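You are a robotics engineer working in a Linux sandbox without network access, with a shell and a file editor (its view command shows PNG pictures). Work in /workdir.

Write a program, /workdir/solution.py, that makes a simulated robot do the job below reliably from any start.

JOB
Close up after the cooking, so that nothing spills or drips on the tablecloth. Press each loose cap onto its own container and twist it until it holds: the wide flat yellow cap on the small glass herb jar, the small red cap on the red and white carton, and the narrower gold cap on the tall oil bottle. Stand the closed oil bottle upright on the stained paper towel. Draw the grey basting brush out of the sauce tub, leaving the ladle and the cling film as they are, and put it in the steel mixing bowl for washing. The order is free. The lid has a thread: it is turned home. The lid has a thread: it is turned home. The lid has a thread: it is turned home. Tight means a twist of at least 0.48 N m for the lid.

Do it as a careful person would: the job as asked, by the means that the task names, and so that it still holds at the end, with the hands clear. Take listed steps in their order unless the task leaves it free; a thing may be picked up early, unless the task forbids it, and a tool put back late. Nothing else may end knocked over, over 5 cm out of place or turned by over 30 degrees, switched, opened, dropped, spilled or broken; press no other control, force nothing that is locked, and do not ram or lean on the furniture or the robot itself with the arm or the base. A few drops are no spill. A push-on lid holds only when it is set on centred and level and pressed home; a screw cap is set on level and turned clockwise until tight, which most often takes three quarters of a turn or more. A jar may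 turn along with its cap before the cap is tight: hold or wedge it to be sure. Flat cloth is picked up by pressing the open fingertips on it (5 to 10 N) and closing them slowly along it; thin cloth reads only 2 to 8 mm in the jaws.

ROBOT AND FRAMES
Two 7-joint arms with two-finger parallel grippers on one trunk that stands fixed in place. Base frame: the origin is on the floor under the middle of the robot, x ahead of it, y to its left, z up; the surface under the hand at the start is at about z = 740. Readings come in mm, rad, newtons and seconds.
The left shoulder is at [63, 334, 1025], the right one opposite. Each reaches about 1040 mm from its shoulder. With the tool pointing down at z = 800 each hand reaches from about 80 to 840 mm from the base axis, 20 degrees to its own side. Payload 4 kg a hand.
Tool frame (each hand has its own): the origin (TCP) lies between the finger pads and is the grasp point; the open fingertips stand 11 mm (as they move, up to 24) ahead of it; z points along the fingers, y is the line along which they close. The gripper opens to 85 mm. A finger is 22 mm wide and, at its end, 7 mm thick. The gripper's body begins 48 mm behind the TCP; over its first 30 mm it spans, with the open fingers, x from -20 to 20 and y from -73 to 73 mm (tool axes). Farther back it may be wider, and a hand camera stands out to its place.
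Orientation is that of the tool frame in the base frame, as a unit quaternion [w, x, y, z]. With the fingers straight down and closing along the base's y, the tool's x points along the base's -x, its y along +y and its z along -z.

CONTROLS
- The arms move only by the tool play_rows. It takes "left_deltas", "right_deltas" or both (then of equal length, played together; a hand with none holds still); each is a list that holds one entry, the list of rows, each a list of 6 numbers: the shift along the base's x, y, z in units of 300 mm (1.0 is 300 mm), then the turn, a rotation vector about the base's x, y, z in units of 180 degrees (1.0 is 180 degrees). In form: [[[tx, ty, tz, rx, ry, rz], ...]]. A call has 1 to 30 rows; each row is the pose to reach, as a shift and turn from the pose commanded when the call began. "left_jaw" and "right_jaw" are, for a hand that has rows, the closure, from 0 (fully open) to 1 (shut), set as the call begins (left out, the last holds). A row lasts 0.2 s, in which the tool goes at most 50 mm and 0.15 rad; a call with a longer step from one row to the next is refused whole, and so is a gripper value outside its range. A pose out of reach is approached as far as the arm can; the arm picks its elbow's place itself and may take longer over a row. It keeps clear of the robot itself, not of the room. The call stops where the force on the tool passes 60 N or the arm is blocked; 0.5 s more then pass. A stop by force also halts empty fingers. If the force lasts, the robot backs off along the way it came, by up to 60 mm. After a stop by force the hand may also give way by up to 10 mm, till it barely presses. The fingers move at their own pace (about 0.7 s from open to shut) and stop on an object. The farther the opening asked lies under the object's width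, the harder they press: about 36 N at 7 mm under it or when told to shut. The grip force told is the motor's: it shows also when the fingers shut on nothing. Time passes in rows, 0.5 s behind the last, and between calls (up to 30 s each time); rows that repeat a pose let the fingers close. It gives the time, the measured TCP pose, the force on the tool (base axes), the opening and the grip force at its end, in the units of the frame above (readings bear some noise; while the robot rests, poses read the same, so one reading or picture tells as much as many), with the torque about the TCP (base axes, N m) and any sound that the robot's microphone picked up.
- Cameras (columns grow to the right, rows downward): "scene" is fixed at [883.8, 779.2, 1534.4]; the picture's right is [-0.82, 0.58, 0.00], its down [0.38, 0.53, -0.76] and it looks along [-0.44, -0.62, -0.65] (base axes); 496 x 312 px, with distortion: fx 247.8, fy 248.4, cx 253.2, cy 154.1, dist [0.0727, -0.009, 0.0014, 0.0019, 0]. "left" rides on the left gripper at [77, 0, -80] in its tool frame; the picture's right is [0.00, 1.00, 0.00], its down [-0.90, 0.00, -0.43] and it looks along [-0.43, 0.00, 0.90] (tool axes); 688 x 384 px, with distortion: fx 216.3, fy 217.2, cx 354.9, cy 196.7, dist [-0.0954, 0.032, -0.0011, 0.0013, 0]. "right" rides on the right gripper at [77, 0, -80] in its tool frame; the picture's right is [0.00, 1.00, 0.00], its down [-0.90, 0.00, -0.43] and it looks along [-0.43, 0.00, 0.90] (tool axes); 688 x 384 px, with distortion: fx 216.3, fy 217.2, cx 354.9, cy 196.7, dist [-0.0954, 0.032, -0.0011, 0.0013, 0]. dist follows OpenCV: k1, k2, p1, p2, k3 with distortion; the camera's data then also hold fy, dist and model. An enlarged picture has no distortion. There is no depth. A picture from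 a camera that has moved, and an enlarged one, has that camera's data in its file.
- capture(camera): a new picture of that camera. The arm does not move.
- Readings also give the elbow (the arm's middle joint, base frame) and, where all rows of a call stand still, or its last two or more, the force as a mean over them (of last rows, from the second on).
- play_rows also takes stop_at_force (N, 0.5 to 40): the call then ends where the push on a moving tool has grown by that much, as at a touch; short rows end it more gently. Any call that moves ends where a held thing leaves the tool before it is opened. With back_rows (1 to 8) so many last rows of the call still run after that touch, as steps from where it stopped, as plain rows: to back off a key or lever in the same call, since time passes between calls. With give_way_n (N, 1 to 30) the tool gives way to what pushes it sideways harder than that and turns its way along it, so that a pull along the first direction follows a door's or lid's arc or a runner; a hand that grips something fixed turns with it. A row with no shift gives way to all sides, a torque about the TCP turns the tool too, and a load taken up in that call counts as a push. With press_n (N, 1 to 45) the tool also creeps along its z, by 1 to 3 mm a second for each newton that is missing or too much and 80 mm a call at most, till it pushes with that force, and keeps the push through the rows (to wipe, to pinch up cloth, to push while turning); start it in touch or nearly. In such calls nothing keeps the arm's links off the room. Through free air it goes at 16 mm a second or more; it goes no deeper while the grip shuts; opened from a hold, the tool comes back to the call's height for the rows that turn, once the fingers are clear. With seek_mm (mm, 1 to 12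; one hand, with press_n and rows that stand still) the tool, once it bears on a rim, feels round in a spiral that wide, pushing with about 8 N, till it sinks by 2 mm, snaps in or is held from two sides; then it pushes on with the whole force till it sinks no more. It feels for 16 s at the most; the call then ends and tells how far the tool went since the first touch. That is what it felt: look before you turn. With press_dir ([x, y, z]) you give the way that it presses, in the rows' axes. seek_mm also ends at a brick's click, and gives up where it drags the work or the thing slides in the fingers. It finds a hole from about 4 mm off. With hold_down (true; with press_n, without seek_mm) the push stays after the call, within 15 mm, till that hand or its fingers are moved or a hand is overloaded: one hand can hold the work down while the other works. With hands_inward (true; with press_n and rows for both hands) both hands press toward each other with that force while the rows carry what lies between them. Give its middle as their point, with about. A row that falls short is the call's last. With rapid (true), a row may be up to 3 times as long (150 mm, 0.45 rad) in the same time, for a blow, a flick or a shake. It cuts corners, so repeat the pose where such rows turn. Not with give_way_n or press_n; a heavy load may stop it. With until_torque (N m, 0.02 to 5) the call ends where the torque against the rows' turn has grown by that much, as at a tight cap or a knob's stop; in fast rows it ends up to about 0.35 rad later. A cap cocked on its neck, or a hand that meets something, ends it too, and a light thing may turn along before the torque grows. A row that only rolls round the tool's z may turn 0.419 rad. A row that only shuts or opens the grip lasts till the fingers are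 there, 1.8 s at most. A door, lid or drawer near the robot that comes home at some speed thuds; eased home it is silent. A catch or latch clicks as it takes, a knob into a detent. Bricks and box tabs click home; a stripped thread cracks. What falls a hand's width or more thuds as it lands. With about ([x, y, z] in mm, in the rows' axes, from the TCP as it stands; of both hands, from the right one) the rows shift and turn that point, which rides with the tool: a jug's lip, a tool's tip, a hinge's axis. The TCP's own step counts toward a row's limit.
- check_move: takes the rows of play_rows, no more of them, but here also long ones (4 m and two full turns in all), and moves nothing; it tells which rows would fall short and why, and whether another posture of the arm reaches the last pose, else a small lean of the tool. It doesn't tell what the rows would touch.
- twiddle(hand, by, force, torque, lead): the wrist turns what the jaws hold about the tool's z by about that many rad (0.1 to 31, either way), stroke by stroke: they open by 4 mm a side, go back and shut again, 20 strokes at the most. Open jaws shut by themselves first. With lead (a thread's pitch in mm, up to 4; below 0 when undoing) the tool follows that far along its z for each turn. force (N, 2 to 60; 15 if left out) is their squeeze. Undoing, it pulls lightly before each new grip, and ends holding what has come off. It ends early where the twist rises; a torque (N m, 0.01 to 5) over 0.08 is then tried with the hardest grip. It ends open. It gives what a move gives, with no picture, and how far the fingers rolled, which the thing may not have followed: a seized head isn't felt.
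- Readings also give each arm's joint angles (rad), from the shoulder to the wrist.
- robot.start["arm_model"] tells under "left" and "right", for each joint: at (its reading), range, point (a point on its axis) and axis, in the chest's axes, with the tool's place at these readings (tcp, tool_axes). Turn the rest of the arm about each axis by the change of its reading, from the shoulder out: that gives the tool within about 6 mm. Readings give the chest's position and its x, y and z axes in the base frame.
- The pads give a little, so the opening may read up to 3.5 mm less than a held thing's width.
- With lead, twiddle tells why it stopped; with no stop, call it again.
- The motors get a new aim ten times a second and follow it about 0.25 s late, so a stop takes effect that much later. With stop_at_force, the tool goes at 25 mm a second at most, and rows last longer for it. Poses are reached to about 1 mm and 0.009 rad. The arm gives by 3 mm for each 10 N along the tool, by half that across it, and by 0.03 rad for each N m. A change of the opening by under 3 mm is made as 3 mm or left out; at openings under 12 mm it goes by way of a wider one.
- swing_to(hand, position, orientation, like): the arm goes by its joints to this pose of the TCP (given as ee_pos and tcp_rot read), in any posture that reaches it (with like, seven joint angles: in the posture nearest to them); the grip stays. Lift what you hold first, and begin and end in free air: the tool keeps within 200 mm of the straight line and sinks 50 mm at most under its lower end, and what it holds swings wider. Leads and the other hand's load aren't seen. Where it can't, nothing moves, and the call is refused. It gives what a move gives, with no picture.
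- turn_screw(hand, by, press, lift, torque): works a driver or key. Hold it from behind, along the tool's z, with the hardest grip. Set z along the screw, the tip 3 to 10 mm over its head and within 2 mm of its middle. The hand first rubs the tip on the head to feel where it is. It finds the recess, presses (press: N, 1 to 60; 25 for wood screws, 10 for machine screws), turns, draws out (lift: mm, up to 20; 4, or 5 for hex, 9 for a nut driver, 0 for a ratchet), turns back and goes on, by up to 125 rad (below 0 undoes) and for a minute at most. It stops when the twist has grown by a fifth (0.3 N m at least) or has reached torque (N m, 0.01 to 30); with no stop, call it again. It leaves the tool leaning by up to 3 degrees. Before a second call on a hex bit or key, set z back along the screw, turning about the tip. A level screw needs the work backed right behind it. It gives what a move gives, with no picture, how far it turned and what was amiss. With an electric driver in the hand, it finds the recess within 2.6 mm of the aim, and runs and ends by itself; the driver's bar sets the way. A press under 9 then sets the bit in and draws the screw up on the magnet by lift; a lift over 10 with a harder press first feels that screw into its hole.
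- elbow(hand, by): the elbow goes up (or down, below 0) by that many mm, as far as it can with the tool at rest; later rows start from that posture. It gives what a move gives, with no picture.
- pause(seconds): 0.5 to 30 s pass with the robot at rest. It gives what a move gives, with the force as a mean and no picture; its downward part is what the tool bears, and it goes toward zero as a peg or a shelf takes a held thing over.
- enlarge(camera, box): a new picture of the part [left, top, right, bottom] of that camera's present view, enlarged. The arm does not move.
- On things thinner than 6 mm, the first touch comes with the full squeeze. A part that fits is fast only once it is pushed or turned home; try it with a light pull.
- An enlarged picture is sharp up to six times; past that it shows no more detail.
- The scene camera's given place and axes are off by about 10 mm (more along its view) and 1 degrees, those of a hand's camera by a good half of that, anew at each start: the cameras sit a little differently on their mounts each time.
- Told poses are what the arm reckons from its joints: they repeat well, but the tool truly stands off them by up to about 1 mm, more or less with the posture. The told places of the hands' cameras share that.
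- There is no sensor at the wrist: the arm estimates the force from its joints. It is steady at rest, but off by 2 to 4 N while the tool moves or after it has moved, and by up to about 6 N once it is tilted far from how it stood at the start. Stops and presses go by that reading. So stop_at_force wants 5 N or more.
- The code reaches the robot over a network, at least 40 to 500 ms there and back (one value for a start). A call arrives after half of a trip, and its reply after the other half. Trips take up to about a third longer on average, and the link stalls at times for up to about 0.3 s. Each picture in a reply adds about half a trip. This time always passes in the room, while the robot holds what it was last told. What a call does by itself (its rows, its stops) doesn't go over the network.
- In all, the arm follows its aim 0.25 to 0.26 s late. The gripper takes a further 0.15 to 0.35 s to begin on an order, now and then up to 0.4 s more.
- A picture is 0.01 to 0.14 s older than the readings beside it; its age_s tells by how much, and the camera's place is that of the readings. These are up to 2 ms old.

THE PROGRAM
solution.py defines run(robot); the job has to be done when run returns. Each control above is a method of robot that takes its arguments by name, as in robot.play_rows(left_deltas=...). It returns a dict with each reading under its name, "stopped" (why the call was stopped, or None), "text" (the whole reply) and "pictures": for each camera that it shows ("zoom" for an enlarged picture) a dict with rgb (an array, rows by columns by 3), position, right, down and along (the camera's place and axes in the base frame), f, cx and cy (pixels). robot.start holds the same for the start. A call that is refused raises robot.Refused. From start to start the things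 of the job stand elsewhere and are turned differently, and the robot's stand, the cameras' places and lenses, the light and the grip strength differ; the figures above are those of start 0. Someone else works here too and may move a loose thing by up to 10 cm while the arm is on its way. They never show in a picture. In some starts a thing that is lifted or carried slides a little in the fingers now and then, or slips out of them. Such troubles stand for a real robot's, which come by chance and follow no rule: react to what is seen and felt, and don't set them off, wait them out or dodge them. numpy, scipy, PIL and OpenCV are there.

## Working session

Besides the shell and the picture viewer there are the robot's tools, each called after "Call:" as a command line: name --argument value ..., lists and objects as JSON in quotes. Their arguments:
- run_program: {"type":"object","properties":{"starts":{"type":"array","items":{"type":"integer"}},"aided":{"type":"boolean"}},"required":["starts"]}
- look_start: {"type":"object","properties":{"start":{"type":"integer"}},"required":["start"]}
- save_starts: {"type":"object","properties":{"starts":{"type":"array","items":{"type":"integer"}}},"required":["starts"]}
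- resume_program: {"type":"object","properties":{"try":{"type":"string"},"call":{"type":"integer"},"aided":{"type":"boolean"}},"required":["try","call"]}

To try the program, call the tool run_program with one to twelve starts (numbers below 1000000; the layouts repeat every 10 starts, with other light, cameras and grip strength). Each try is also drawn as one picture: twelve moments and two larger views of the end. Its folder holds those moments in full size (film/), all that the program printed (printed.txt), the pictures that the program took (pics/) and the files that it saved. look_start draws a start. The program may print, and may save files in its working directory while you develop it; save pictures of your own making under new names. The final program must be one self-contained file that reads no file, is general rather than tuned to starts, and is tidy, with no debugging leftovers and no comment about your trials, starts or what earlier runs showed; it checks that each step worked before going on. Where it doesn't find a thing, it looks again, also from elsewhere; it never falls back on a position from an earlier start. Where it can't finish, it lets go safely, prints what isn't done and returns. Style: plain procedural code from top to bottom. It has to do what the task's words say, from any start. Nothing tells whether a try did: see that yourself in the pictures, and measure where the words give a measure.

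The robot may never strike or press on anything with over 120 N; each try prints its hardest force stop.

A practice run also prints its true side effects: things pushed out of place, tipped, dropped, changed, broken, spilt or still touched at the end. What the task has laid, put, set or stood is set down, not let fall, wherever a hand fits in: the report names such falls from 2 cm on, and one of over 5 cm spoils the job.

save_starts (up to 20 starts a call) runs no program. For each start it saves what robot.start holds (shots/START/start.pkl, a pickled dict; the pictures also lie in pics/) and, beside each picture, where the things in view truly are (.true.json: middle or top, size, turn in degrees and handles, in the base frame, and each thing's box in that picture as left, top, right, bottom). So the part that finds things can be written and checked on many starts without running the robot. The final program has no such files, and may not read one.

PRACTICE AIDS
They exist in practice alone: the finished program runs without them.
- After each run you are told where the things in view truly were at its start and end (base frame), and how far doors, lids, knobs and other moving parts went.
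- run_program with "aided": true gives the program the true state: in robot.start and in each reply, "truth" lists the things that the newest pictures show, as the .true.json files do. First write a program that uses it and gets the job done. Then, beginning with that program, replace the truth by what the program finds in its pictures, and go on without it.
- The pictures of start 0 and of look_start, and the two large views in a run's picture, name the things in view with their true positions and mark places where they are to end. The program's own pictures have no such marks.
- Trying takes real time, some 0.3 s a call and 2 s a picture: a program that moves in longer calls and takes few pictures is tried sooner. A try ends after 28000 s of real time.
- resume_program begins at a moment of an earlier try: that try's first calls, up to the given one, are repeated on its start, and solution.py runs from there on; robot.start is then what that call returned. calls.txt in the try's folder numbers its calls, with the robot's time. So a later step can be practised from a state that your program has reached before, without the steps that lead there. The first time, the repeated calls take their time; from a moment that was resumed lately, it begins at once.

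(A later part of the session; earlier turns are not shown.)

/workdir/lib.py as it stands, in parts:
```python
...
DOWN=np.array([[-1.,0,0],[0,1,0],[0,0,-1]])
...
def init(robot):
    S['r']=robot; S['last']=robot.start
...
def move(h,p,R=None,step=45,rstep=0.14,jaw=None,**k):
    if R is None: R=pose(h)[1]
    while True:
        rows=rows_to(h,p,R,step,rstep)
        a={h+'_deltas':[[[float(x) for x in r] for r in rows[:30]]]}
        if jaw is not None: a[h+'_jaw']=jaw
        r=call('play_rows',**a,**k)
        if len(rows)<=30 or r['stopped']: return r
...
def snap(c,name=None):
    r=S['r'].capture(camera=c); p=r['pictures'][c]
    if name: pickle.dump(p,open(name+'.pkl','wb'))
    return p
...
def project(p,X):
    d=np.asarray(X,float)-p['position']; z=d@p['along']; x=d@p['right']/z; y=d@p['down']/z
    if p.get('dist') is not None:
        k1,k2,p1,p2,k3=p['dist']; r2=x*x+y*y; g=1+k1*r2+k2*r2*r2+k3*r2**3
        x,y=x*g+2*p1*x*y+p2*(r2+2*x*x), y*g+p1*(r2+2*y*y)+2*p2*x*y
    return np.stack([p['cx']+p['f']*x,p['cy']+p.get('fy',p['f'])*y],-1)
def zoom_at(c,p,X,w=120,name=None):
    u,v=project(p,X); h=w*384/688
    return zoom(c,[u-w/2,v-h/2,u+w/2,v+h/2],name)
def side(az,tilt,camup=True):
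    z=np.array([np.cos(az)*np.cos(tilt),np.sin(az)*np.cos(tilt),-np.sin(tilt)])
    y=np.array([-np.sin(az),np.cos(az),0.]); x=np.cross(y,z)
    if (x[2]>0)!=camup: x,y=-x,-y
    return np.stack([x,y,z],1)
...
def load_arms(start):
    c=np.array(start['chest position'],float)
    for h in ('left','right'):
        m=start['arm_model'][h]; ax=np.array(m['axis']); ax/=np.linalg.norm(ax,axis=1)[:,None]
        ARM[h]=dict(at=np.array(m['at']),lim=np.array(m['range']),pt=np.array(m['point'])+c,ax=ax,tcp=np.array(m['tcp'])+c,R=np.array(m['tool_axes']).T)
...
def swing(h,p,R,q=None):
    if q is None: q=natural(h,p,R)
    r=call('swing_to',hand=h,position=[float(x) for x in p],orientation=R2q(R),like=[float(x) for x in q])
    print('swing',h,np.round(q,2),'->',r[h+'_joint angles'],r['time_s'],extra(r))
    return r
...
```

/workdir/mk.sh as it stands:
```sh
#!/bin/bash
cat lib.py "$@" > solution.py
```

```bash
cd /workdir; cat > e5.py <<'E'
def run(robot):
    init(robot); load_arms(robot.start)
    move('left',[500,350,1100],DOWN)
    swing('right',[450,-150,1250],DOWN)
    move('right',[330,-100,1300],DOWN); snap('right','top')
    swing('right',[560,-50,1100],side(np.pi,0.7,False)); snap('right','front')
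    move('right',[480,-300,1200],DOWN)
    move('right',[392,-490,1050],DOWN); p=snap('right','bowl'); zoom_at('right',p,[313,-490,800],330,'bowlz')
    move('right',[350,-500,1250],DOWN)
    swing('left',[420,100,900],side(-np.pi/2,0.6))
    move('left',[360,30,830],side(-np.pi/2,0.0)); p=snap('left','side')
    zoom_at('left',p,[337,-285,900],330,'sideb'); zoom_at('left',p,[419,-215,810],220,'sidec'); zoom_at('left',p,[244,-149,790],220,'sidej')
E
./mk.sh e5.py
```

```text
(no output)
```

Call:
run_program --starts '[0]' --aided true

```text
start 0: the program crashed; ended at 9 s after 5 calls; force stops 0; side effects: none; picture: runs/009_start0/film.png
truly, at the start (base frame, mm): spice jar middle [244.0, -149.0, 790.0], turned -22.0 degrees; passata carton middle [419.0, -215.0, 806.0], turned 0.0 degrees; olive oil bottle middle [337.0, -285.0, 884.0], turned -173.0 degrees; stained paper towel middle [358.0, 238.0, 741.0], its own corners [[233.0, 123.0, 740.0], [483.0, 125.0, 741.0], [482.0, 353.0, 740.0], [230.0, 351.0, 740.0]], 100% lying open; basting brush middle [639.0, 443.0, 837.0], turned -11.0 degrees; steel mixing bowl middle [313.0, -490.0, 795.0], turned 4.0 degrees; lid middle [330.0, 20.0, 749.0], turned 0.0 degrees; piece of mozzarella middle [594.0, -25.0, 754.0], turned 167.0 degrees; piece of mozzarella middle [573.0, -91.0, 754.0], turned 114.0 degrees
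truly, at the end (base frame, mm): spice jar middle [244.0, -149.0, 790.0], turned -22.0 degrees; passata carton middle [419.0, -215.0, 806.0], turned 0.0 degrees; olive oil bottle middle [337.0, -285.0, 884.0], turned -173.0 degrees; stained paper towel middle [358.0, 238.0, 741.0], its own corners [[233.0, 123.0, 740.0], [483.0, 125.0, 741.0], [482.0, 353.0, 740.0], [230.0, 351.0, 740.0]], 100% lying open; basting brush middle [639.0, 443.0, 837.0], turned -11.0 degrees; steel mixing bowl middle [313.0, -490.0, 795.0], turned 4.0 degrees; cling film middle [537.0, 411.0, 817.0], turned -7.0 degrees; sauce ladle middle [693.0, 380.0, 814.0], turned -3.0 degrees; sauce tub middle [571.0, 407.0, 785.0], turned -7.0 degrees; glass bowl middle [583.0, 221.0, 783.0], turned 0.0 degrees; bacon rasher middle [400.0, 475.0, 765.0]; egg yolk middle [557.0, 210.0, 749.0]; egg yolk middle [599.0, 222.0, 749.0]; bacon rasher middle [330.0, 457.0, 764.0]; cast-iron skillet middle [360.0, 570.0, 783.0], turned 73.0 degrees; clean paper towel middle [378.0, 205.0, 740.0], its own corners [[264.0, 90.0, 740.0], [492.0, 90.0, 740.0], [492.0, 320.0, 740.0], [264.0, 320.0, 740.0]], 100% lying open
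swing right [ 0.36  0.37 -0.15  0.74  0.06  2.01  2.67] -> [0.349, 0.37, -0.161, 0.738, 0.065, 2.039, 2.67] 7.0 []
Traceback (most recent call last):
  File "solution.py", line 113, in run
    swing('right',[560,-50,1100],side(np.pi,0.7,False)); snap('right','front')
    ~~~~~^^^^^^^^^^^^^^^^^^^^^^^^^^^^^^^^^^^^^^^^^^^^^^
  File "solution.py", line 100, in swing
    r=call('swing_to',hand=h,position=[float(x) for x in p],orientation=R2q(R),like=[float(x) for x in q])
  File "solution.py", line 16, in call
    r=getattr(S['r'],name)(**k)
Refused: it found no way there; nothing moved
```

```bash
cd /workdir; sed -i "s/swing('right',\[560,-50,1100\],side(np.pi,0.7,False)); snap('right','front')/move('right',[480,-150,1130],Ry(0.3)@Rz(1.57)@DOWN); snap('right','front'); move('right',[430,-150,1130],Ry(0.5)@DOWN); snap('right','front2')/" e5.py; ./mk.sh e5.py
```

```text
(no output)
```

Call:
run_program --starts '[0]' --aided true

```text
start 0: the program ran to its end; ended at 37 s after 19 calls; force stops 0; side effects: none; picture: runs/010_start0/film.png
truly, at the start (base frame, mm): spice jar middle [244.0, -149.0, 790.0], turned -22.0 degrees; passata carton middle [419.0, -215.0, 806.0], turned 0.0 degrees; olive oil bottle middle [337.0, -285.0, 884.0], turned -173.0 degrees; stained paper towel middle [358.0, 238.0, 741.0], its own corners [[233.0, 123.0, 740.0], [483.0, 125.0, 741.0], [482.0, 353.0, 740.0], [230.0, 351.0, 740.0]], 100% lying open; basting brush middle [639.0, 443.0, 837.0], turned -11.0 degrees; steel mixing bowl middle [313.0, -490.0, 795.0], turned 4.0 degrees; lid middle [330.0, 20.0, 749.0], turned 0.0 degrees; piece of mozzarella middle [594.0, -25.0, 754.0], turned 167.0 degrees; piece of mozzarella middle [573.0, -91.0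, 754.0], turned 114.0 degrees
truly, at the end (base frame, mm): spice jar middle [244.0, -149.0, 790.0], turned -22.0 degrees; passata carton middle [419.0, -215.0, 806.0], turned 0.0 degrees; olive oil bottle middle [337.0, -285.0, 884.0], turned -173.0 degrees; stained paper towel middle [358.0, 238.0, 741.0], its own corners [[233.0, 123.0, 740.0], [483.0, 125.0, 741.0], [482.0, 353.0, 740.0], [230.0, 351.0, 740.0]], 100% lying open; basting brush middle [639.0, 443.0, 837.0], turned -11.0 degrees; steel mixing bowl middle [313.0, -490.0, 795.0], turned 4.0 degrees; lid middle [330.0, 20.0, 749.0], turned 0.0 degrees; lid middle [330.0, -80.0, 745.0], turned 0.0 degrees; clean paper towel middle [378.0, 205.0, 740.0], its own corners [[264.0, 90.0, 740.0], [492.0, 90.0, 740.0], [492.0, 320.0, 740.0], [264.0, 320.0, 740.0]], 100% lying open; lid middle [330.0, -200.0, 750.0], turned 0.0 degrees; piece of mozzarella middle [594.0, -25.0, 754.0], turned 167.0 degrees; piece of mozzarella middle [573.0, -91.0, 754.0], turned 114.0 degrees; egg yolk middle [557.0, 210.0, 749.0]; basil leaf middle [604.0, -109.0, 752.0], turned 140.0 degrees; glass bowl middle [583.0, 221.0, 783.0], turned 0.0 degrees; piece of mozzarella middle [634.0, -73.0, 754.0], turned 160.0 degrees
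swing right [ 0.36  0.37 -0.15  0.74  0.06  2.01  2.67] -> [0.356, 0.372, -0.152, 0.735, 0.065, 2.04, 2.672] 7.0 []
swing left [-0.07  0.62  0.01  2.14  1.88 -1.05 -0.44] -> [-0.082, 0.623, -0.01, 2.14, 1.885, -1.04, -0.44] 35.1 []
```

```bash
cd /workdir; cat > vis.py <<'E'
from lib import *
import json
def L(f):
    if f.endswith('.pkl'): return pickle.load(open(f,'rb'))
    p=json.load(open(f[:-4]+'.json')); p={k:(np.array(v) if isinstance(v,list) else v) for k,v in p.items()}; p['rgb']=cv2.imread(f)[:,:,::-1].copy(); return p
def rect(p,o,u,v,ur,vr,s=2.0,grid=20,gamma=0.7):
    us=np.arange(ur[0],ur[1],1/s); vs=np.arange(vr[1],vr[0],-1/s)
    U,V=np.meshgrid(us,vs); W=np.array(o,float)+U[...,None]*np.array(u)+V[...,None]*np.array(v)
    uv=project(p,W).astype(np.float32)
    im=cv2.remap(p['rgb'],uv[...,0],uv[...,1],cv2.INTER_LINEAR)[:,:,::-1]
    im=(255*(im/255.)**gamma).astype(np.uint8).copy(); g=im.copy()
    if grid:
        for x in range(int(np.ceil(ur[0]/grid))*grid,ur[1],grid):
            c=int((x-ur[0])*s); cv2.line(g,(c,0),(c,g.shape[0]),(0,200,255),1); cv2.putText(im,str(x),(c,10),0,0.33,(255,0,255),1)
        for z in range(int(np.ceil(vr[0]/grid))*grid,vr[1],grid):
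            c=int((vr[1]-z)*s); cv2.line(g,(0,c),(g.shape[1],c),(0,200,255),1); cv2.putText(im,str(z),(0,c),0,0.33,(255,0,255),1)
    return cv2.addWeighted(im,.7,g,.3,0)
def hcat(ims):
    H=max(i.shape[0] for i in ims); return np.hstack([np.pad(i,((0,H-i.shape[0]),(0,0),(0,0))) for i in ims])
def vcat(ims):
    W=max(i.shape[1] for i in ims); return np.vstack([np.pad(i,((0,0),(0,W-i.shape[1]),(0,0))) for i in ims])
E
cat > t.py <<'E'
from vis import *
d='runs/010_start0/'
a=rect(L(d+'top.pkl'),[0,0,896],[0,1,0],[-1,0,0],(-650,450),(-300,100),0.65,50)
b=L(d+'front2.pkl'); b=rect(b,[0,0,0],[0,1,0],[0,0,1],(-650,450),(700,1300),0.65,50)
c=rect(L(d+'sideb.pkl'),[337,-285,740],[-1,0,0],[0,0,1],(-60,60),(-10,310),2)
e=rect(L(d+'sidec.pkl'),[419,-215,740],[-1,0,0],[0,0,1],(-60,60),(-10,150),2)
f=rect(L(d+'sidej.pkl'),[244,-149,740],[-.75,.66,0],[0,0,1],(-60,60),(-10,150),2)
g=rect(L(d+'bowlz.pkl'),[313,-490,850],[0,1,0],[-1,0,0],(-140,140),(-140,140),1.3)
cv2.imwrite('v/a.png',hcat([vcat([a,b]),c,vcat([e,f]),g]))
E
python3 t.py
```

```text
(no output)
```

View /workdir/v/a.png

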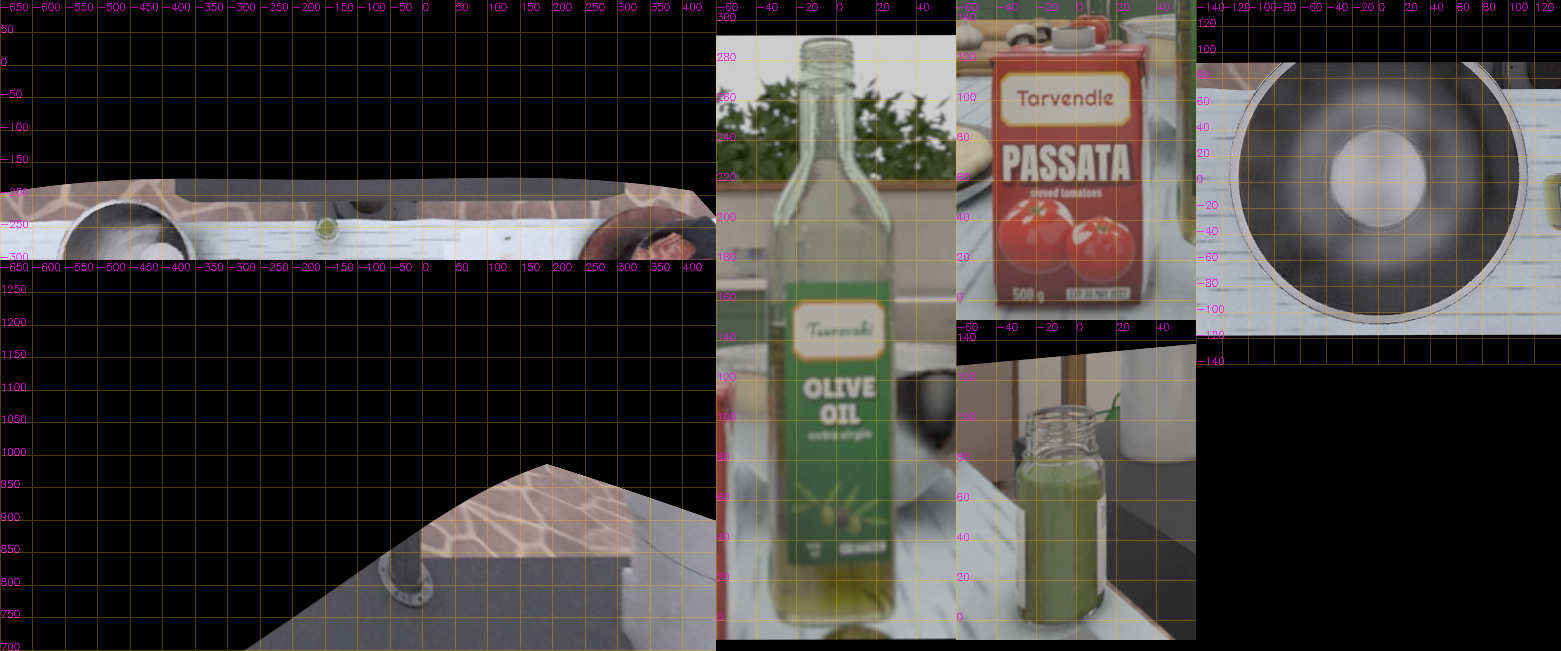

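```bash
cd /workdir; cat > t.py <<'E'
from vis import *
d='runs/010_start0/'
a=rect(L(d+'front2.pkl'),[0,0,740],[0,1,0],[-1,0,0],(-500,500),(-400,300),0.6,50)
b=L(d+'front2.pkl')['rgb'][:,:,::-1]
st=pickle.load(open('shots/13/start.pkl','rb')); P=st.get('pictures',st)
c=cv2.resize(P['scene']['rgb'][:,:,::-1],None,fx=1.3,fy=1.3)
st=pickle.load(open('shots/16/start.pkl','rb')); P=st.get('pictures',st)
e=cv2.resize(P['scene']['rgb'][:,:,::-1],None,fx=1.3,fy=1.3)
cv2.imwrite('v/a.png',vcat([hcat([a,b]),hcat([c,e])]))
E
python3 t.py
```

```text
(no output)
```

View /workdir/v/a.png

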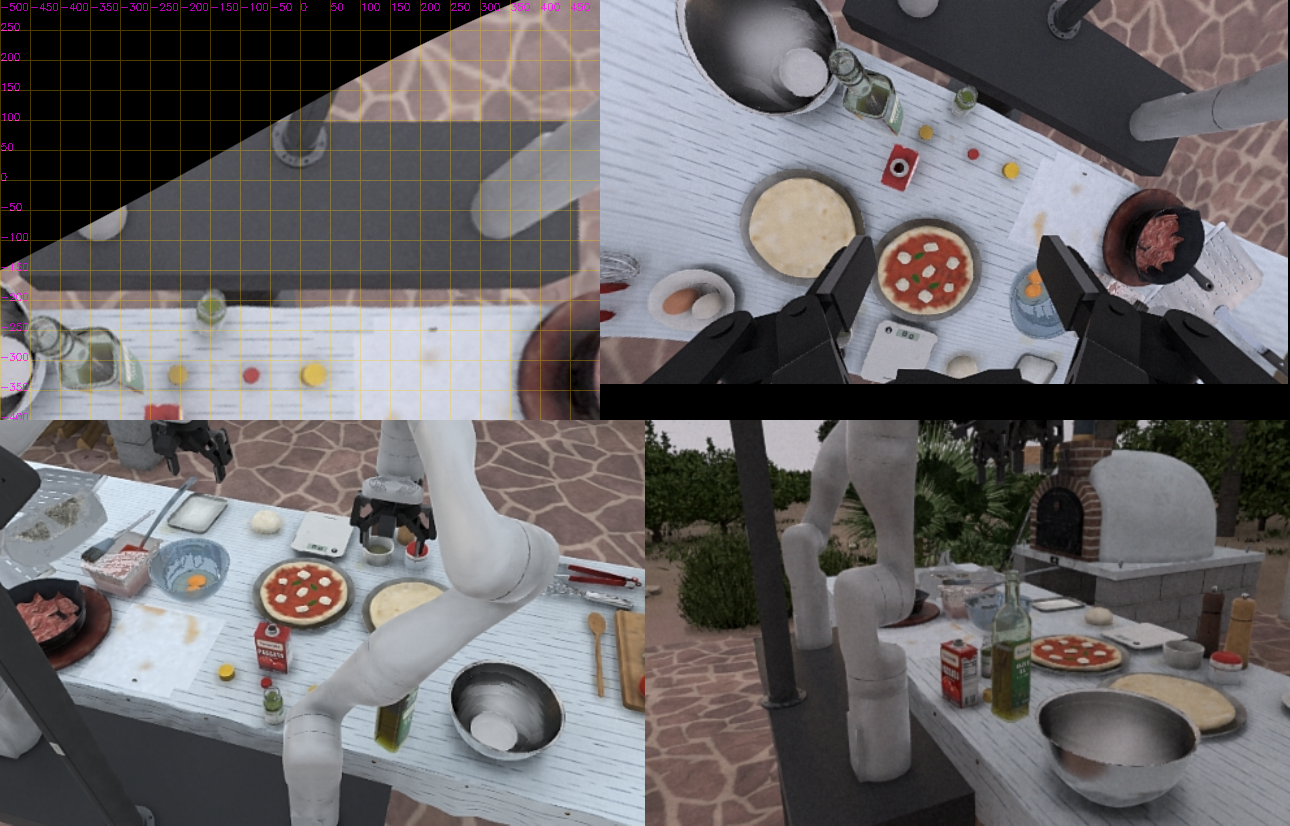

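```bash
mkdir -p /workdir/src; cd /workdir/src; cat > p1_model.py <<'E'
"""Cap the herb jar, the carton and the oil bottle, stand the bottle on the paper towel and put
the basting brush in the steel bowl.

One hand holds a container from the side while the other sets its cap on and twists it. Things are
found with the hand cameras; every hold and path is checked against a sphere model of both arms.
Units are mm, rad, N and N m, in the base frame.
"""
import cv2
import numpy as np
from scipy.optimize import least_squares
from scipy.spatial.transform import Rotation

TABLE = 740.0
HANDS = ("left", "right")
OTHER = {"left": "right", "right": "left"}
UP = np.array([0.0, 0.0, 1.0])
DOWN = np.diag([-1.0, 1.0, -1.0])
OPEN = 85.0

# Shapes as upright prisms: half length, half width, corner radius, height.
SHAPES = {
    "jar": [(22, 22, 22, 82), (20, 20, 20, 105)],
    "carton": [(38, 24, 0, 123), (16, 16, 16, 137)],
    "bottle": [(31, 31, 10, 200), (26, 26, 20, 220), (17, 17, 17, 293)],
    "yellow cap": [(20, 20, 20, 18)],
    "red cap": [(14, 14, 14, 11)],
    "gold cap": [(17, 17, 17, 20)],
    "bowl": [(118, 118, 118, 112)],
    "brush": [(100, 25, 20, 175)],
}
CAPS = {"yellow cap": (39.0, 18.0), "red cap": (27.0, 11.0), "gold cap": (33.0, 20.0)}  # diameter, height
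CAP_OF = {"jar": "yellow cap", "carton": "red cap", "bottle": "gold cap"}
RIM_HEIGHT = {"jar": 100.0, "carton": 133.0, "bottle": 288.0}
HOLD_HEIGHTS = {"jar": (45, 35, 58), "carton": (70, 50, 90), "bottle": (150, 170, 130)}

S = {}        # the robot, its last readings and what is known of its arms and cameras
THINGS = {}   # name -> [x, y, yaw] of what stands on the table
RANDOM = np.random.default_rng(0)


class Trouble(Exception):
    """A step did not work."""


# ---------------------------------------------------------------- geometry and arm model

def turned(axis, angle):
    return Rotation.from_rotvec(np.multiply.outer(angle, axis)).as_matrix()


def heading(angle):
    return np.array([np.cos(angle), np.sin(angle), 0.0])


def wrapped(angle, period=2 * np.pi):
    return (angle + period / 2) % period - period / 2


def at(xy, height):
    return np.array([xy[0], xy[1], TABLE + height])


def from_above(yaw, lean=0.0):
    """Fingers down, the camera on the side opposite to heading(yaw), leaning about the closing line."""
    return turned(UP, yaw) @ DOWN @ turned([0, 1, 0], lean)


def from_side(azimuth, dip, camera_up):
    along = heading(azimuth) * np.cos(dip) - UP * np.sin(dip)
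    closing = heading(azimuth + (-np.pi / 2 if camera_up else np.pi / 2))
    return np.stack([np.cross(closing, along), closing, along], axis=1)


def tip_length(opening):
    """How far the fingertips stand ahead of the TCP."""
    sine = 0.643 - (OPEN - opening) / 114.3
    return 11.0 + 57.15 * (np.sqrt(1 - sine ** 2) - 0.766)


def load_arms(start):
    chest = np.array(start["chest position"], float)
    for hand in HANDS:
        model = start["arm_model"][hand]
        axes = np.array(model["axis"], float)
        S[hand] = {"at": np.array(model["at"]), "range": np.array(model["range"]),
                   "points": model["point"] + chest, "axes": axes / np.linalg.norm(axes, axis=1)[:, None],
                   "tcp": model["tcp"] + chest, "tool": np.array(model["tool_axes"]).T,
                   "camera": np.zeros(6), "load": None}


def forward(hand, q):
    """TCP places, tool axes, joint places and joint axes for a batch of postures."""
    arm, q = S[hand], np.atleast_2d(q)
    rot, shift = np.tile(np.eye(3), (len(q), 1, 1)), np.zeros((len(q), 3))
    points, axes = [], []
    for i in range(7):
        points.append(rot @ arm["points"][i] + shift)
        axes.append(rot @ arm["axes"][i])
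        rot = rot @ turned(arm["axes"][i], q[:, i] - arm["at"][i])
        shift = points[-1] - rot @ arm["points"][i]
    return rot @ arm["tcp"] + shift, rot @ arm["tool"], np.stack(points, 1), np.stack(axes, 1)


def inverse(hand, pos, rot, seeds, steps=30):
    """Postures near the seeds that reach the pose, and which of them do."""
    q, limits = np.atleast_2d(np.array(seeds, float)), S[hand]["range"]
    for _ in range(steps):
        tcp, tool, points, axes = forward(hand, q)
        error = np.hstack([(pos - tcp) / 300, Rotation.from_matrix(rot @ tool.transpose(0, 2, 1)).as_rotvec()])
        if np.abs(error).max() < 1e-4:
            break
        jac = np.concatenate([np.cross(axes, tcp[:, None] - points) / 300, axes], 2)
        step = (jac @ np.linalg.solve(jac.transpose(0, 2, 1) @ jac + 1e-3 * np.eye(6), error[..., None]))[..., 0]
        step *= np.minimum(1, 0.5 / (np.abs(step).max(1, keepdims=True) + 1e-9))
        q = np.clip(q + step, limits[:, 0] + 0.1, limits[:, 1] - 0.1)
    return q, np.abs(error).max(1) < 2e-3


def postures(hand, pos, rot):
    """Elbow-up postures that reach the pose, those farthest from the joints' ends first."""
    arm = S[hand]
    wrist = pos - 310 * rot[:, 2] - arm["points"][1]
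    if not 260 < np.linalg.norm(wrist) < 722:
        return np.zeros((0, 7))
    first = arm["axes"][0][2] * np.arctan2(wrist[1], wrist[0])
    seeds = [[first + swivel, 0.6, -swivel, 1.5, roll, bend, last] for swivel in (0, -0.7, 0.7)
             for roll, bend in ((0, 1.2), (1.4, 1), (-1.4, 1), (1.4, -1), (-1.4, -1), (0, -1)) for last in (-1.6, 1.6)]
    q, good = inverse(hand, pos, rot, seeds)
    q = q[good]
    spread = (q - arm["range"].mean(1)) / (np.ptp(arm["range"], axis=1) / 2)
    cost = (spread[:, :6] ** 4).sum(1) + 0.3 * spread[:, 6] ** 8 + 0.4 * q[:, 2] ** 2 + 0.05 * q[:, 4] ** 2
    return q[np.argsort(cost)]


# ---------------------------------------------------------------- clearances

def hand_spheres(opening):
    """Rows of x, y, z, radius in the tool frame; the first FINGER_SPHERES rows are the fingers."""
    tip, half = tip_length(opening), opening / 2
    knuckle = 61 - (OPEN - opening) / 7
    rows = [(x, side * (half + 6), tip - back, 6.5) for side in (-1, 1) for x in (-5.5, 5.5) for back in (6.5, 18, 31)]
    rows += [(x, side * ((half + 17) * (1 - f) + knuckle * f), (tip - 49) * (1 - f) - 80 * f, 13)
             for side in (-1, 1) for x in (-8, 8) for f in (0, 0.5, 1)]
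    rows += [(0, y, -67, 20) for y in (-15, 15)] + [(0, y, -88, 21) for y in (-28, 28)]
    rows += [(x, y, -112, 17) for x, y in ((22, 0), (-22, 0), (16, 16), (16, -16), (-16, 16), (-16, -16))]
    rows += [(85, 0, -100, 21), (55, 0, -115, 14), (-43, 0, -97, 17), (-43, 0, -112, 17)]
    rows += [(60, y, -154, 23) for y in (-27, 0, 27)]
    rows += [(0, 0, z, r) for z, r in ((-128, 40), (-160, 40), (-195, 39), (-230, 40), (-270, 46), (-310, 58))]
    return np.array(rows, float)


FINGER_SPHERES = 24


def placed(spheres, pos, rot):
    """Tool-frame spheres at a batch of poses."""
    pos, rot = np.reshape(pos, (-1, 3)), np.reshape(rot, (-1, 3, 3))
    centres = pos[:, None] + spheres[:, :3] @ rot.transpose(0, 2, 1)
    return np.concatenate([centres, np.broadcast_to(spheres[:, 3:], centres.shape[:2] + (1,))], 2)


def arm_spheres(hand, q, opening):
    """Spheres of the hand, its load, the forearm, the upper arm and the arm's foot."""
    tcp, tool, points, _ = forward(hand, q)
    own = hand_spheres(opening)
    if S[hand]["load"] is not None:
        own = np.vstack([own, S[hand]["load"]])
    parts = [placed(own, tcp, tool)]
    for a, b, count, radius in ((5, 3, 7, 50), (3, 1, 8, 58), (1, 0, 2, 58)):
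        f = np.linspace(1, 0, count, endpoint=False)[:, None]
        centres = points[:, None, a] * (1 - f) + points[:, None, b] * f
        parts.append(np.concatenate([centres, np.full(centres.shape[:2] + (1,), radius)], 2))
    return np.concatenate(parts, 1)


def prisms(names):
    return [tuple(THINGS[name]) + shape for name in names if name in THINGS for shape in SHAPES.get(name, ())]


def surroundings():
    """The mast, the arms' feet and the dishes that stand beyond the bare strip of the table."""
    x, y = THINGS.get("towel", (400, 240))[:2]
    return [(-40, 0, 0, 55, 45, 40, 900), (60, 330, 0, 48, 48, 48, 160), (60, -330, 0, 48, 48, 48, 160),
            (x + 620, y - 1000, 0, 490, 1000, 0, 30), (x + 615, y + 375, 0, 500, 500, 0, 150),
            (x + 380, y + 600, 0, 500, 500, 0, 110), (x + 900, 0, 0, 450, 2000, 0, 260),
            (x + 650, y - 1300, 0, 500, 500, 0, 130)]


def gap_to_prisms(spheres, shapes):
    """Least distance between the spheres of each pose and the prisms."""
    gap = np.full(len(spheres), 1e3)
    for x, y, yaw, long, wide, corner, height in shapes:
        dx, dy = spheres[..., 0] - x, spheres[..., 1] - y
        u = np.abs(dx * np.cos(yaw) + dy * np.sin(yaw)) - long + corner
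        v = np.abs(dy * np.cos(yaw) - dx * np.sin(yaw)) - wide + corner
        flat = np.hypot(np.maximum(u, 0), np.maximum(v, 0)) + np.minimum(np.maximum(u, v), 0) - corner
        above = spheres[..., 2] - TABLE - height
        distance = np.where((flat > 0) & (above > 0), np.hypot(flat, above), np.maximum(flat, above))
        gap = np.minimum(gap, (distance - spheres[..., 3]).min(1))
    return gap


def gap_to_room(spheres, without=(), table=True):
    gap = gap_to_prisms(spheres, prisms(name for name in THINGS if name not in without) + surroundings())
    return np.minimum(gap, (spheres[..., 2] - spheres[..., 3]).min(1) - TABLE) if table else gap


def gap_between(spheres, others):
    """Least distance between the spheres of each pose and one set of other spheres."""
    a, b = spheres[..., :3], others[:, :3]
    squared = (a ** 2).sum(-1)[..., None] + (b ** 2).sum(-1) - 2 * a @ b.T
    return (np.sqrt(np.maximum(squared, 0)) - spheres[..., 3:] - others[:, 3]).min((1, 2))


def arm_gap(hand, q, opening, others=None, without=(), table=True):
    """Clearance of postures from the room, from the arm's own shoulder and from the other arm."""
    spheres = arm_spheres(hand, q, opening)
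    gap = gap_to_room(spheres[:, :-2], without, table)
    gap = np.minimum(gap, gap_between(spheres[:, :-17], spheres[0, -10:-9] * [1, 1, 1, 1]) + 10)
    gap = np.minimum(gap, gap_between(spheres[:, :-17], spheres[0, -2:]))
    return gap if others is None else np.minimum(gap, gap_between(spheres, others))
E
cat > p2_plan.py <<'E'


# ---------------------------------------------------------------- planning

def joint_line(a, b):
    return np.linspace(a, b, int(np.abs(b - a).max() / 0.04) + 2)


def plan_path(hand, start, goal, opening, others):
    """Postures to pass through from start to goal, keeping well clear except near the two ends."""
    ends = arm_gap(hand, [start, goal], opening, others)

    def free(a, b):
        line = joint_line(a, b)
        need = np.minimum(30, np.minimum(ends[0] - 3 + 25 * np.abs(line - start).max(1),
                                         ends[1] - 3 + 25 * np.abs(line - goal).max(1)))
        return all(np.all(arm_gap(hand, line[part], opening, others) > need[part])
                   for part in (slice(None, None, 5), slice(None)))

    limits = S[hand]["range"] + [0.1, -0.1]
    trees = [[[start]], [[goal]]]
    if free(start, goal):
        return [goal]
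    for attempt in range(400):
        mine, theirs = trees[attempt % 2], trees[1 - attempt % 2]
        branch = mine[RANDOM.integers(len(mine))]
        via = branch[-1] + RANDOM.uniform(0, 0.6) * (theirs[0][0] - branch[-1]) + RANDOM.normal(0, 0.35, 7)
        via = np.clip(via, limits[:, 0], limits[:, 1])
        if not free(branch[-1], via):
            continue
        mine.append(branch + [via])
        for far in sorted(theirs, key=lambda b: np.abs(b[-1] - via).sum())[:2]:
            if free(via, far[-1]):
                path = (mine[-1] + far[::-1])[::1 - 2 * (attempt % 2)]
                short = [0]
                while short[-1] < len(path) - 1:
                    short.append(next(j for j in range(len(path) - 1, short[-1], -1)
                                      if j == short[-1] + 1 or free(path[short[-1]], path[j])))
                return [path[j] for j in short[1:]]
    return None


def follow(hand, q, points, rot):
    """Postures that take the tool from q through the points in straight lines, or None."""
    line = [q]
    for point in points:
        q, good = inverse(hand, point, rot, q)
        if not good[0] or np.abs(q[0] - line[-1]).max() > 0.6:
            return None
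        line.append(q[0])
    return np.array(line)


def side_grips(name):
    """Azimuths from which the container can be held, with its width across the jaws."""
    yaw = THINGS[name][2]
    if name == "jar":
        return [(a, 43.0) for a in np.radians(np.arange(0, 360, 15))]
    widths = (47.0, 75.0) if name == "carton" else (62.0, 62.0)
    return [(yaw + k * np.pi / 2, widths[k % 2]) for k in range(4)]


def plan_twist(hand, name, others):
    """The widest free stroke of a hand over the container: its first posture, yaw, length and clearance."""
    diameter = CAPS[CAP_OF[name]][0]
    pos = at(THINGS[name], RIM_HEIGHT[name] - 12 + tip_length(diameter))
    arm, best = S[hand], None
    found = postures(hand, pos, DOWN)
    if not len(found):
        found = postures(hand, pos, from_above(np.pi / 2))
    for q in found[:1]:
        sweep = np.tile(q, (37, 1))
        sweep[:, 6] = np.linspace(-2.7, 2.7, 37) * -arm["axes"][0][2]
        gaps = arm_gap(hand, sweep, diameter + 14, others, without=(name, CAP_OF[name]))
        for need in (22, 16, 11, 7):
            runs = np.flatnonzero(np.diff(np.r_[0, gaps > need, 0])).reshape(-1, 2)
            for first, end in runs:
                length = min(0.15 * (end - first - 1), 2.7)
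                score = min(length, 1.8) * 10 + need
                if length >= 0.9 and (best is None or score > best["score"]):
                    first += (end - first - 1 - int(round(length / 0.15))) // 2
                    tool = forward(hand, sweep[first])[1][0]
                    best = {"q": sweep[first], "yaw": np.arctan2(-tool[1, 0], -tool[0, 0]), "stroke": length,
                            "score": score}
    return best


def plan_hold(name, holders=HANDS):
    """A side grip on the container that leaves the other hand room to twist the cap, or None."""
    cap, options = CAP_OF[name], []
    for azimuth, width in side_grips(name):
        opening = min(OPEN, width + 26)
        for height in HOLD_HEIGHTS[name]:
            for dip in (0.1, 0.3, 0.5, 0.7):
                for camera_up in (True, False):
                    rot = from_side(azimuth, dip, camera_up)
                    pos = at(THINGS[name], height) - rot[:, 2] * (tip_length(width) - 15)
                    wide, shut = hand_spheres(opening), hand_spheres(width)
                    for back, rise in ((75, 25), (60, 70), (25, 110)):
                        line = pos + np.linspace(0, 1, 6)[:, None] * (UP * rise - heading(azimuth) * back)
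                        spheres = placed(wide, line, np.tile(rot, (6, 1, 1)))
                        gap = min(gap_to_room(spheres, (name, cap)).min(),
                                  gap_to_room(placed(shut, pos, rot), (name, cap))[0],
                                  gap_to_prisms(spheres[:, FINGER_SPHERES:], prisms([name])).min() + 4,
                                  gap_to_prisms(spheres[-1:], prisms([name]))[0] + 8)
                        if gap > 7:
                            merit = min(gap, 22) - 10 * dip - rise / 30 - (8 if width > 70 else 0) \
                                - 1.5 * HOLD_HEIGHTS[name].index(height) - 3 * (not camera_up)
                            options += [(merit - 9 * np.sin(azimuth) * (1 if hand == "left" else -1), hand, line,
                                         rot, width, opening) for hand in holders]
    best, tried = None, 0
    for merit, hand, line, rot, width, opening in sorted(options, key=lambda option: -option[0]):
        if best is not None and (merit + 40 <= best["score"] or tried > 40):
            break
        tried += 1
        twist = plan_twist(OTHER[hand], name, placed(hand_spheres(width), line[0], rot)[0])
        if twist is None or (best is not None and merit + twist["score"] <= best["score"]):
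            continue
        for q in postures(hand, line[0], rot)[:6]:
            way = follow(hand, q, line[1:], rot)
            if way is None or arm_gap(hand, way, opening, without=(name, cap)).min() < 7:
                continue
            links = arm_spheres(hand, way, opening)[:, -17:-2]
            twist = plan_twist(OTHER[hand], name, arm_spheres(hand, q, width)[0])
            if twist is not None and gap_to_room(links).min() > 25:
                if best is None or merit + twist["score"] > best["score"]:
                    best = {"hand": hand, "pos": line[0], "before": line[-1], "rot": rot, "q": way[-1], "width": width,
                            "opening": opening, "twist": twist, "score": merit + twist["score"]}
                break
    return best


def plan_pinch(hand, cap):
    """A grip on a cap from above, upright if there is room, else leaning: yaw, lean and posture, or None."""
    diameter = CAPS[cap][0]
    for lean in (0.0, 0.2, 0.35, 0.5):
        options = []
        for sign in {1 if lean else 0, -1 if lean else 0}:
            for yaw in np.radians(np.arange(0, 360, 10)):
                rot = from_above(yaw, sign * lean)
                pos = pinch_point(cap, rot)
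                line = pos - np.linspace(0, 150, 9)[:, None] * rot[:, 2]
                spheres = placed(hand_spheres(diameter + 16), line, np.tile(rot, (9, 1, 1)))
                options.append((min(gap_to_room(spheres, (cap,), table=False).min(), 25), yaw, sign * lean, line, rot))
        for gap, yaw, tilt, line, rot in sorted(options, key=lambda o: -o[0] - np.cos(o[1] - HOME_YAW[hand])):
            if gap < 5:
                break
            for q in postures(hand, line[0], rot)[:3]:
                way = follow(hand, q, line[2::2], rot)
                if way is not None and abs(way[:, 6]).max() < 2.85 and \
                        arm_gap(hand, way, diameter + 16, without=(cap,), table=False).min() > 4:
                    return {"yaw": yaw, "lean": tilt, "rot": rot, "q": way[-1], "gap": gap}
    return None


def pinch_point(cap, rot):
    """The TCP's place for a grip on the cap with the fingertips just above the table."""
    tip, lean = tip_length(CAPS[cap][0]), abs(np.arcsin(rot[2, 0]))
    return at(THINGS[cap], PINCH_GAP + 11 * np.sin(lean)) - tip * rot[:, 2] + (rot[:, 2] * [1, 1, 0]) * 3


PINCH_GAP = 3.0
HOME_YAW = {"left": -np.pi / 2, "right": np.pi / 2}
E
cd /workdir; cat > layouts.py <<'E'
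import numpy as np
SH=[(0,0),(100,-50),(50,50),(0,-50),(50,50),(0,0),(0,0),(100,0),(50,50),(50,0)]
LAY=[((337,-285,-173),(419,-215,0),(244,-149),(313,-490)),((508,-356,-141),(519,-216,-134),(368,-206),(419,-608)),((441,-223,-81),(373,-86,-9),(316,14),(357,-475)),((268,-439,-24),(390,-132,-89),(248,-180),(348,-651)),((370,-230,86),(308,-64,167),(444,-62),(392,-478)),((286,-297,-30),(404,-38,-120),(248,-51),(315,-559)),((334,-276,14),(271,-173,-79),(388,-91),(353,-538)),((526,-240,-84),(349,-287,-158),(530,-122),(428,-612)),((435,-233,-164),(460,-90,0),(319,-84),(385,-477)),((377,-314,20),(460,-140,0),(378,-140),(397,-516))]
def base(dx,dy): return {'yellow cap':[330+dx,20+dy,0],'red cap':[330+dx,-80+dy,0],'gold cap':[330+dx,-200+dy,0],'towel':[358+dx,238+dy,0]}
def layout(i):
    if i<10:
        b,c,j,w=LAY[i]; T=base(*SH[i])
        T.update(bottle=[b[0],b[1],np.radians(b[2])],carton=[c[0],c[1],np.radians(c[2])],jar=[*j,0],bowl=[*w,0]); return T
    import m
    rg=np.random.default_rng(i); dx,dy=rg.choice([0,50,100]),rg.choice([-50,0,50])
    while True:
        T=base(dx,dy); ok=True
        for n,xr,yr,r in (('bowl',(300,350),(-600,-490),115),('bottle',(265,430),(-390,-240),38),('carton',(248,420),(-290,-30),0),('jar',(244,430),(-200,-30),22)):
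            p=[rg.uniform(*xr)+dx,rg.uniform(*yr)+dy,rg.uniform(-3.14,3.14)]
            sp=[[p[0],p[1],745,r]] if r else [[p[0]+k*15*np.cos(p[2]),p[1]+k*15*np.sin(p[2]),745,25] for k in(-1,1)]
            sh=[tuple(T[k])+m.SHAPES[k][0][:3]+(500,) for k in T if k in m.SHAPES]
            if m.gap_to_prisms(np.array([sp],float),sh)[0]<16: ok=False;break
            T[n]=p
        if ok: return T
E
cat > t.py <<'E'
import sys,os,time,pickle
os.system('cat src/p1_model.py src/p2_plan.py > m.py')
import m,numpy as np
from layouts import *
m.load_arms(pickle.load(open('shots/0/start.pkl','rb')))
for i in range(int(sys.argv[1]),int(sys.argv[2])):
    m.THINGS.clear(); m.THINGS.update(layout(i)); out=f'{i}: '
    for n in ('jar','carton','bottle'):
        t=time.time(); h=m.plan_hold(n, ('left',) if n=='bottle' else m.HANDS)
        if h is None: out+=f'| {n} NONE '; continue
        z=h['rot'][:,2]
        out+=f"| {n} {h['hand'][0]} az{np.degrees(np.arctan2(z[1],z[0])):.0f} dip{np.degrees(np.arcsin(-z[2])):.0f} {'up' if h['rot'][2,0]>0 else 'dn'} z{h['pos'][2]-740:.0f} w{h['width']:.0f} st{h['twist']['stroke']:.1f} sc{h['score']:.0f} "
        p=m.plan_pinch(m.OTHER[h['hand']],m.CAP_OF[n])
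        out+='P:NONE ' if p is None else f"P:{p['lean']:.2f},{p['gap']:.0f} "
        out+='%.0fs'%(time.time()-t)
    print(out,flush=True)
E
python3 t.py 0 10
```

```text
0: | jar l az-105 dip17 up z47 w43 st1.5 sc49 P:0.00,25 3s| carton l az-90 dip29 dn z70 w75 st1.8 sc36 P:0.00,25 1s| bottle l az-83 dip6 up z170 w62 st2.7 sc67 P:-0.20,8 1s
1: | jar l az-75 dip17 up z47 w43 st1.3 sc52 P:0.00,25 3s| carton l az-44 dip6 up z70 w75 st1.8 sc47 P:0.00,25 1s| bottle l az-51 dip6 up z170 w62 st2.7 sc66 P:0.00,6 0s
2: | jar l az-105 dip17 up z47 w43 st1.5 sc47 P:0.00,23 3s| carton r az171 dip29 up z73 w47 st1.1 sc21 P:-0.50,10 2s| bottle l az-81 dip17 up z171 w62 st1.6 sc62 P:NONE 1s
3: | jar l az-105 dip17 up z47 w43 st1.6 sc50 P:0.00,25 3s| carton l az-89 dip6 up z71 w47 st2.7 sc64 P:NONE 1s| bottle l az-114 dip17 up z151 w62 st2.2 sc65 P:0.00,25 0s
4: | jar l az-75 dip17 up z47 w43 st1.3 sc52 P:0.00,25 3s| carton l az-103 dip6 up z70 w75 st1.9 sc57 P:0.20,5 1s| bottle l az-94 dip6 up z170 w62 st2.7 sc68 P:-0.20,9 1s
5: | jar l az-105 dip17 up z47 w43 st1.5 sc47 P:0.00,17 3s| carton r az-30 dip17 up z70 w75 st1.1 sc28 P:0.20,8 2s| bottle l az-120 dip17 up z151 w62 st2.4 sc64 P:0.00,25 0s
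6: | jar l az-90 dip17 up z47 w43 st1.1 sc48 P:0.00,25 3s| carton r az-79 dip6 up z71 w47 st2.1 sc49 P:0.00,9 2s| bottle l az-76 dip17 up z171 w62 st1.6 sc55 P:0.50,6 1s
7: | jar l az-60 dip17 up z47 w43 st1.5 sc47 P:0.00,25 3s| carton l az-68 dip6 up z70 w75 st1.9 sc58 P:0.00,25 1s| bottle l az-84 dip17 up z171 w62 st1.6 sc62 P:0.00,15 0s
8: | jar l az-90 dip17 up z47 w43 st1.6 sc50 P:0.00,25 3s| carton l az-90 dip17 dn z90 w75 st1.9 sc38 P:0.00,18 1s| bottle l az-74 dip17 up z171 w62 st1.6 sc62 P:0.00,12 0s
9: | jar r az-30 dip17 up z37 w43 st1.1 sc13 P:0.00,25 6s| carton NONE | bottle l az-70 dip6 up z150 w62 st2.7 sc69 P:NONE 1s
```

```bash
cd /workdir; cat > t.py <<'E'
from vis import *
d='runs/002_start0/pics/'
a=np.radians(-11); u=[np.cos(a),np.sin(a),0]; v=[-np.sin(a),np.cos(a),0]
A=rect(L(d+'002_left.png'),[639,443,838],u,v,(-160,170),(-100,50),2.2,20)
B=rect(L(d+'006_zoom.png'),[639,443,838],u,v,(-160,170),(-100,50),2.2,20)
C=rect(L(d+'010_zoom.png'),[639,443,838],u,[0,0,1],(-160,170),(-50,50),2.2,20)
D=rect(L(d+'023_zoom.png'),[639,443,838],u,[0,0,1],(-160,170),(-50,50),2.2,20)
cv2.imwrite('v/a.png',vcat([hcat([A,B]),hcat([C,D])]))
E
python3 t.py
```

```text
(no output)
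```

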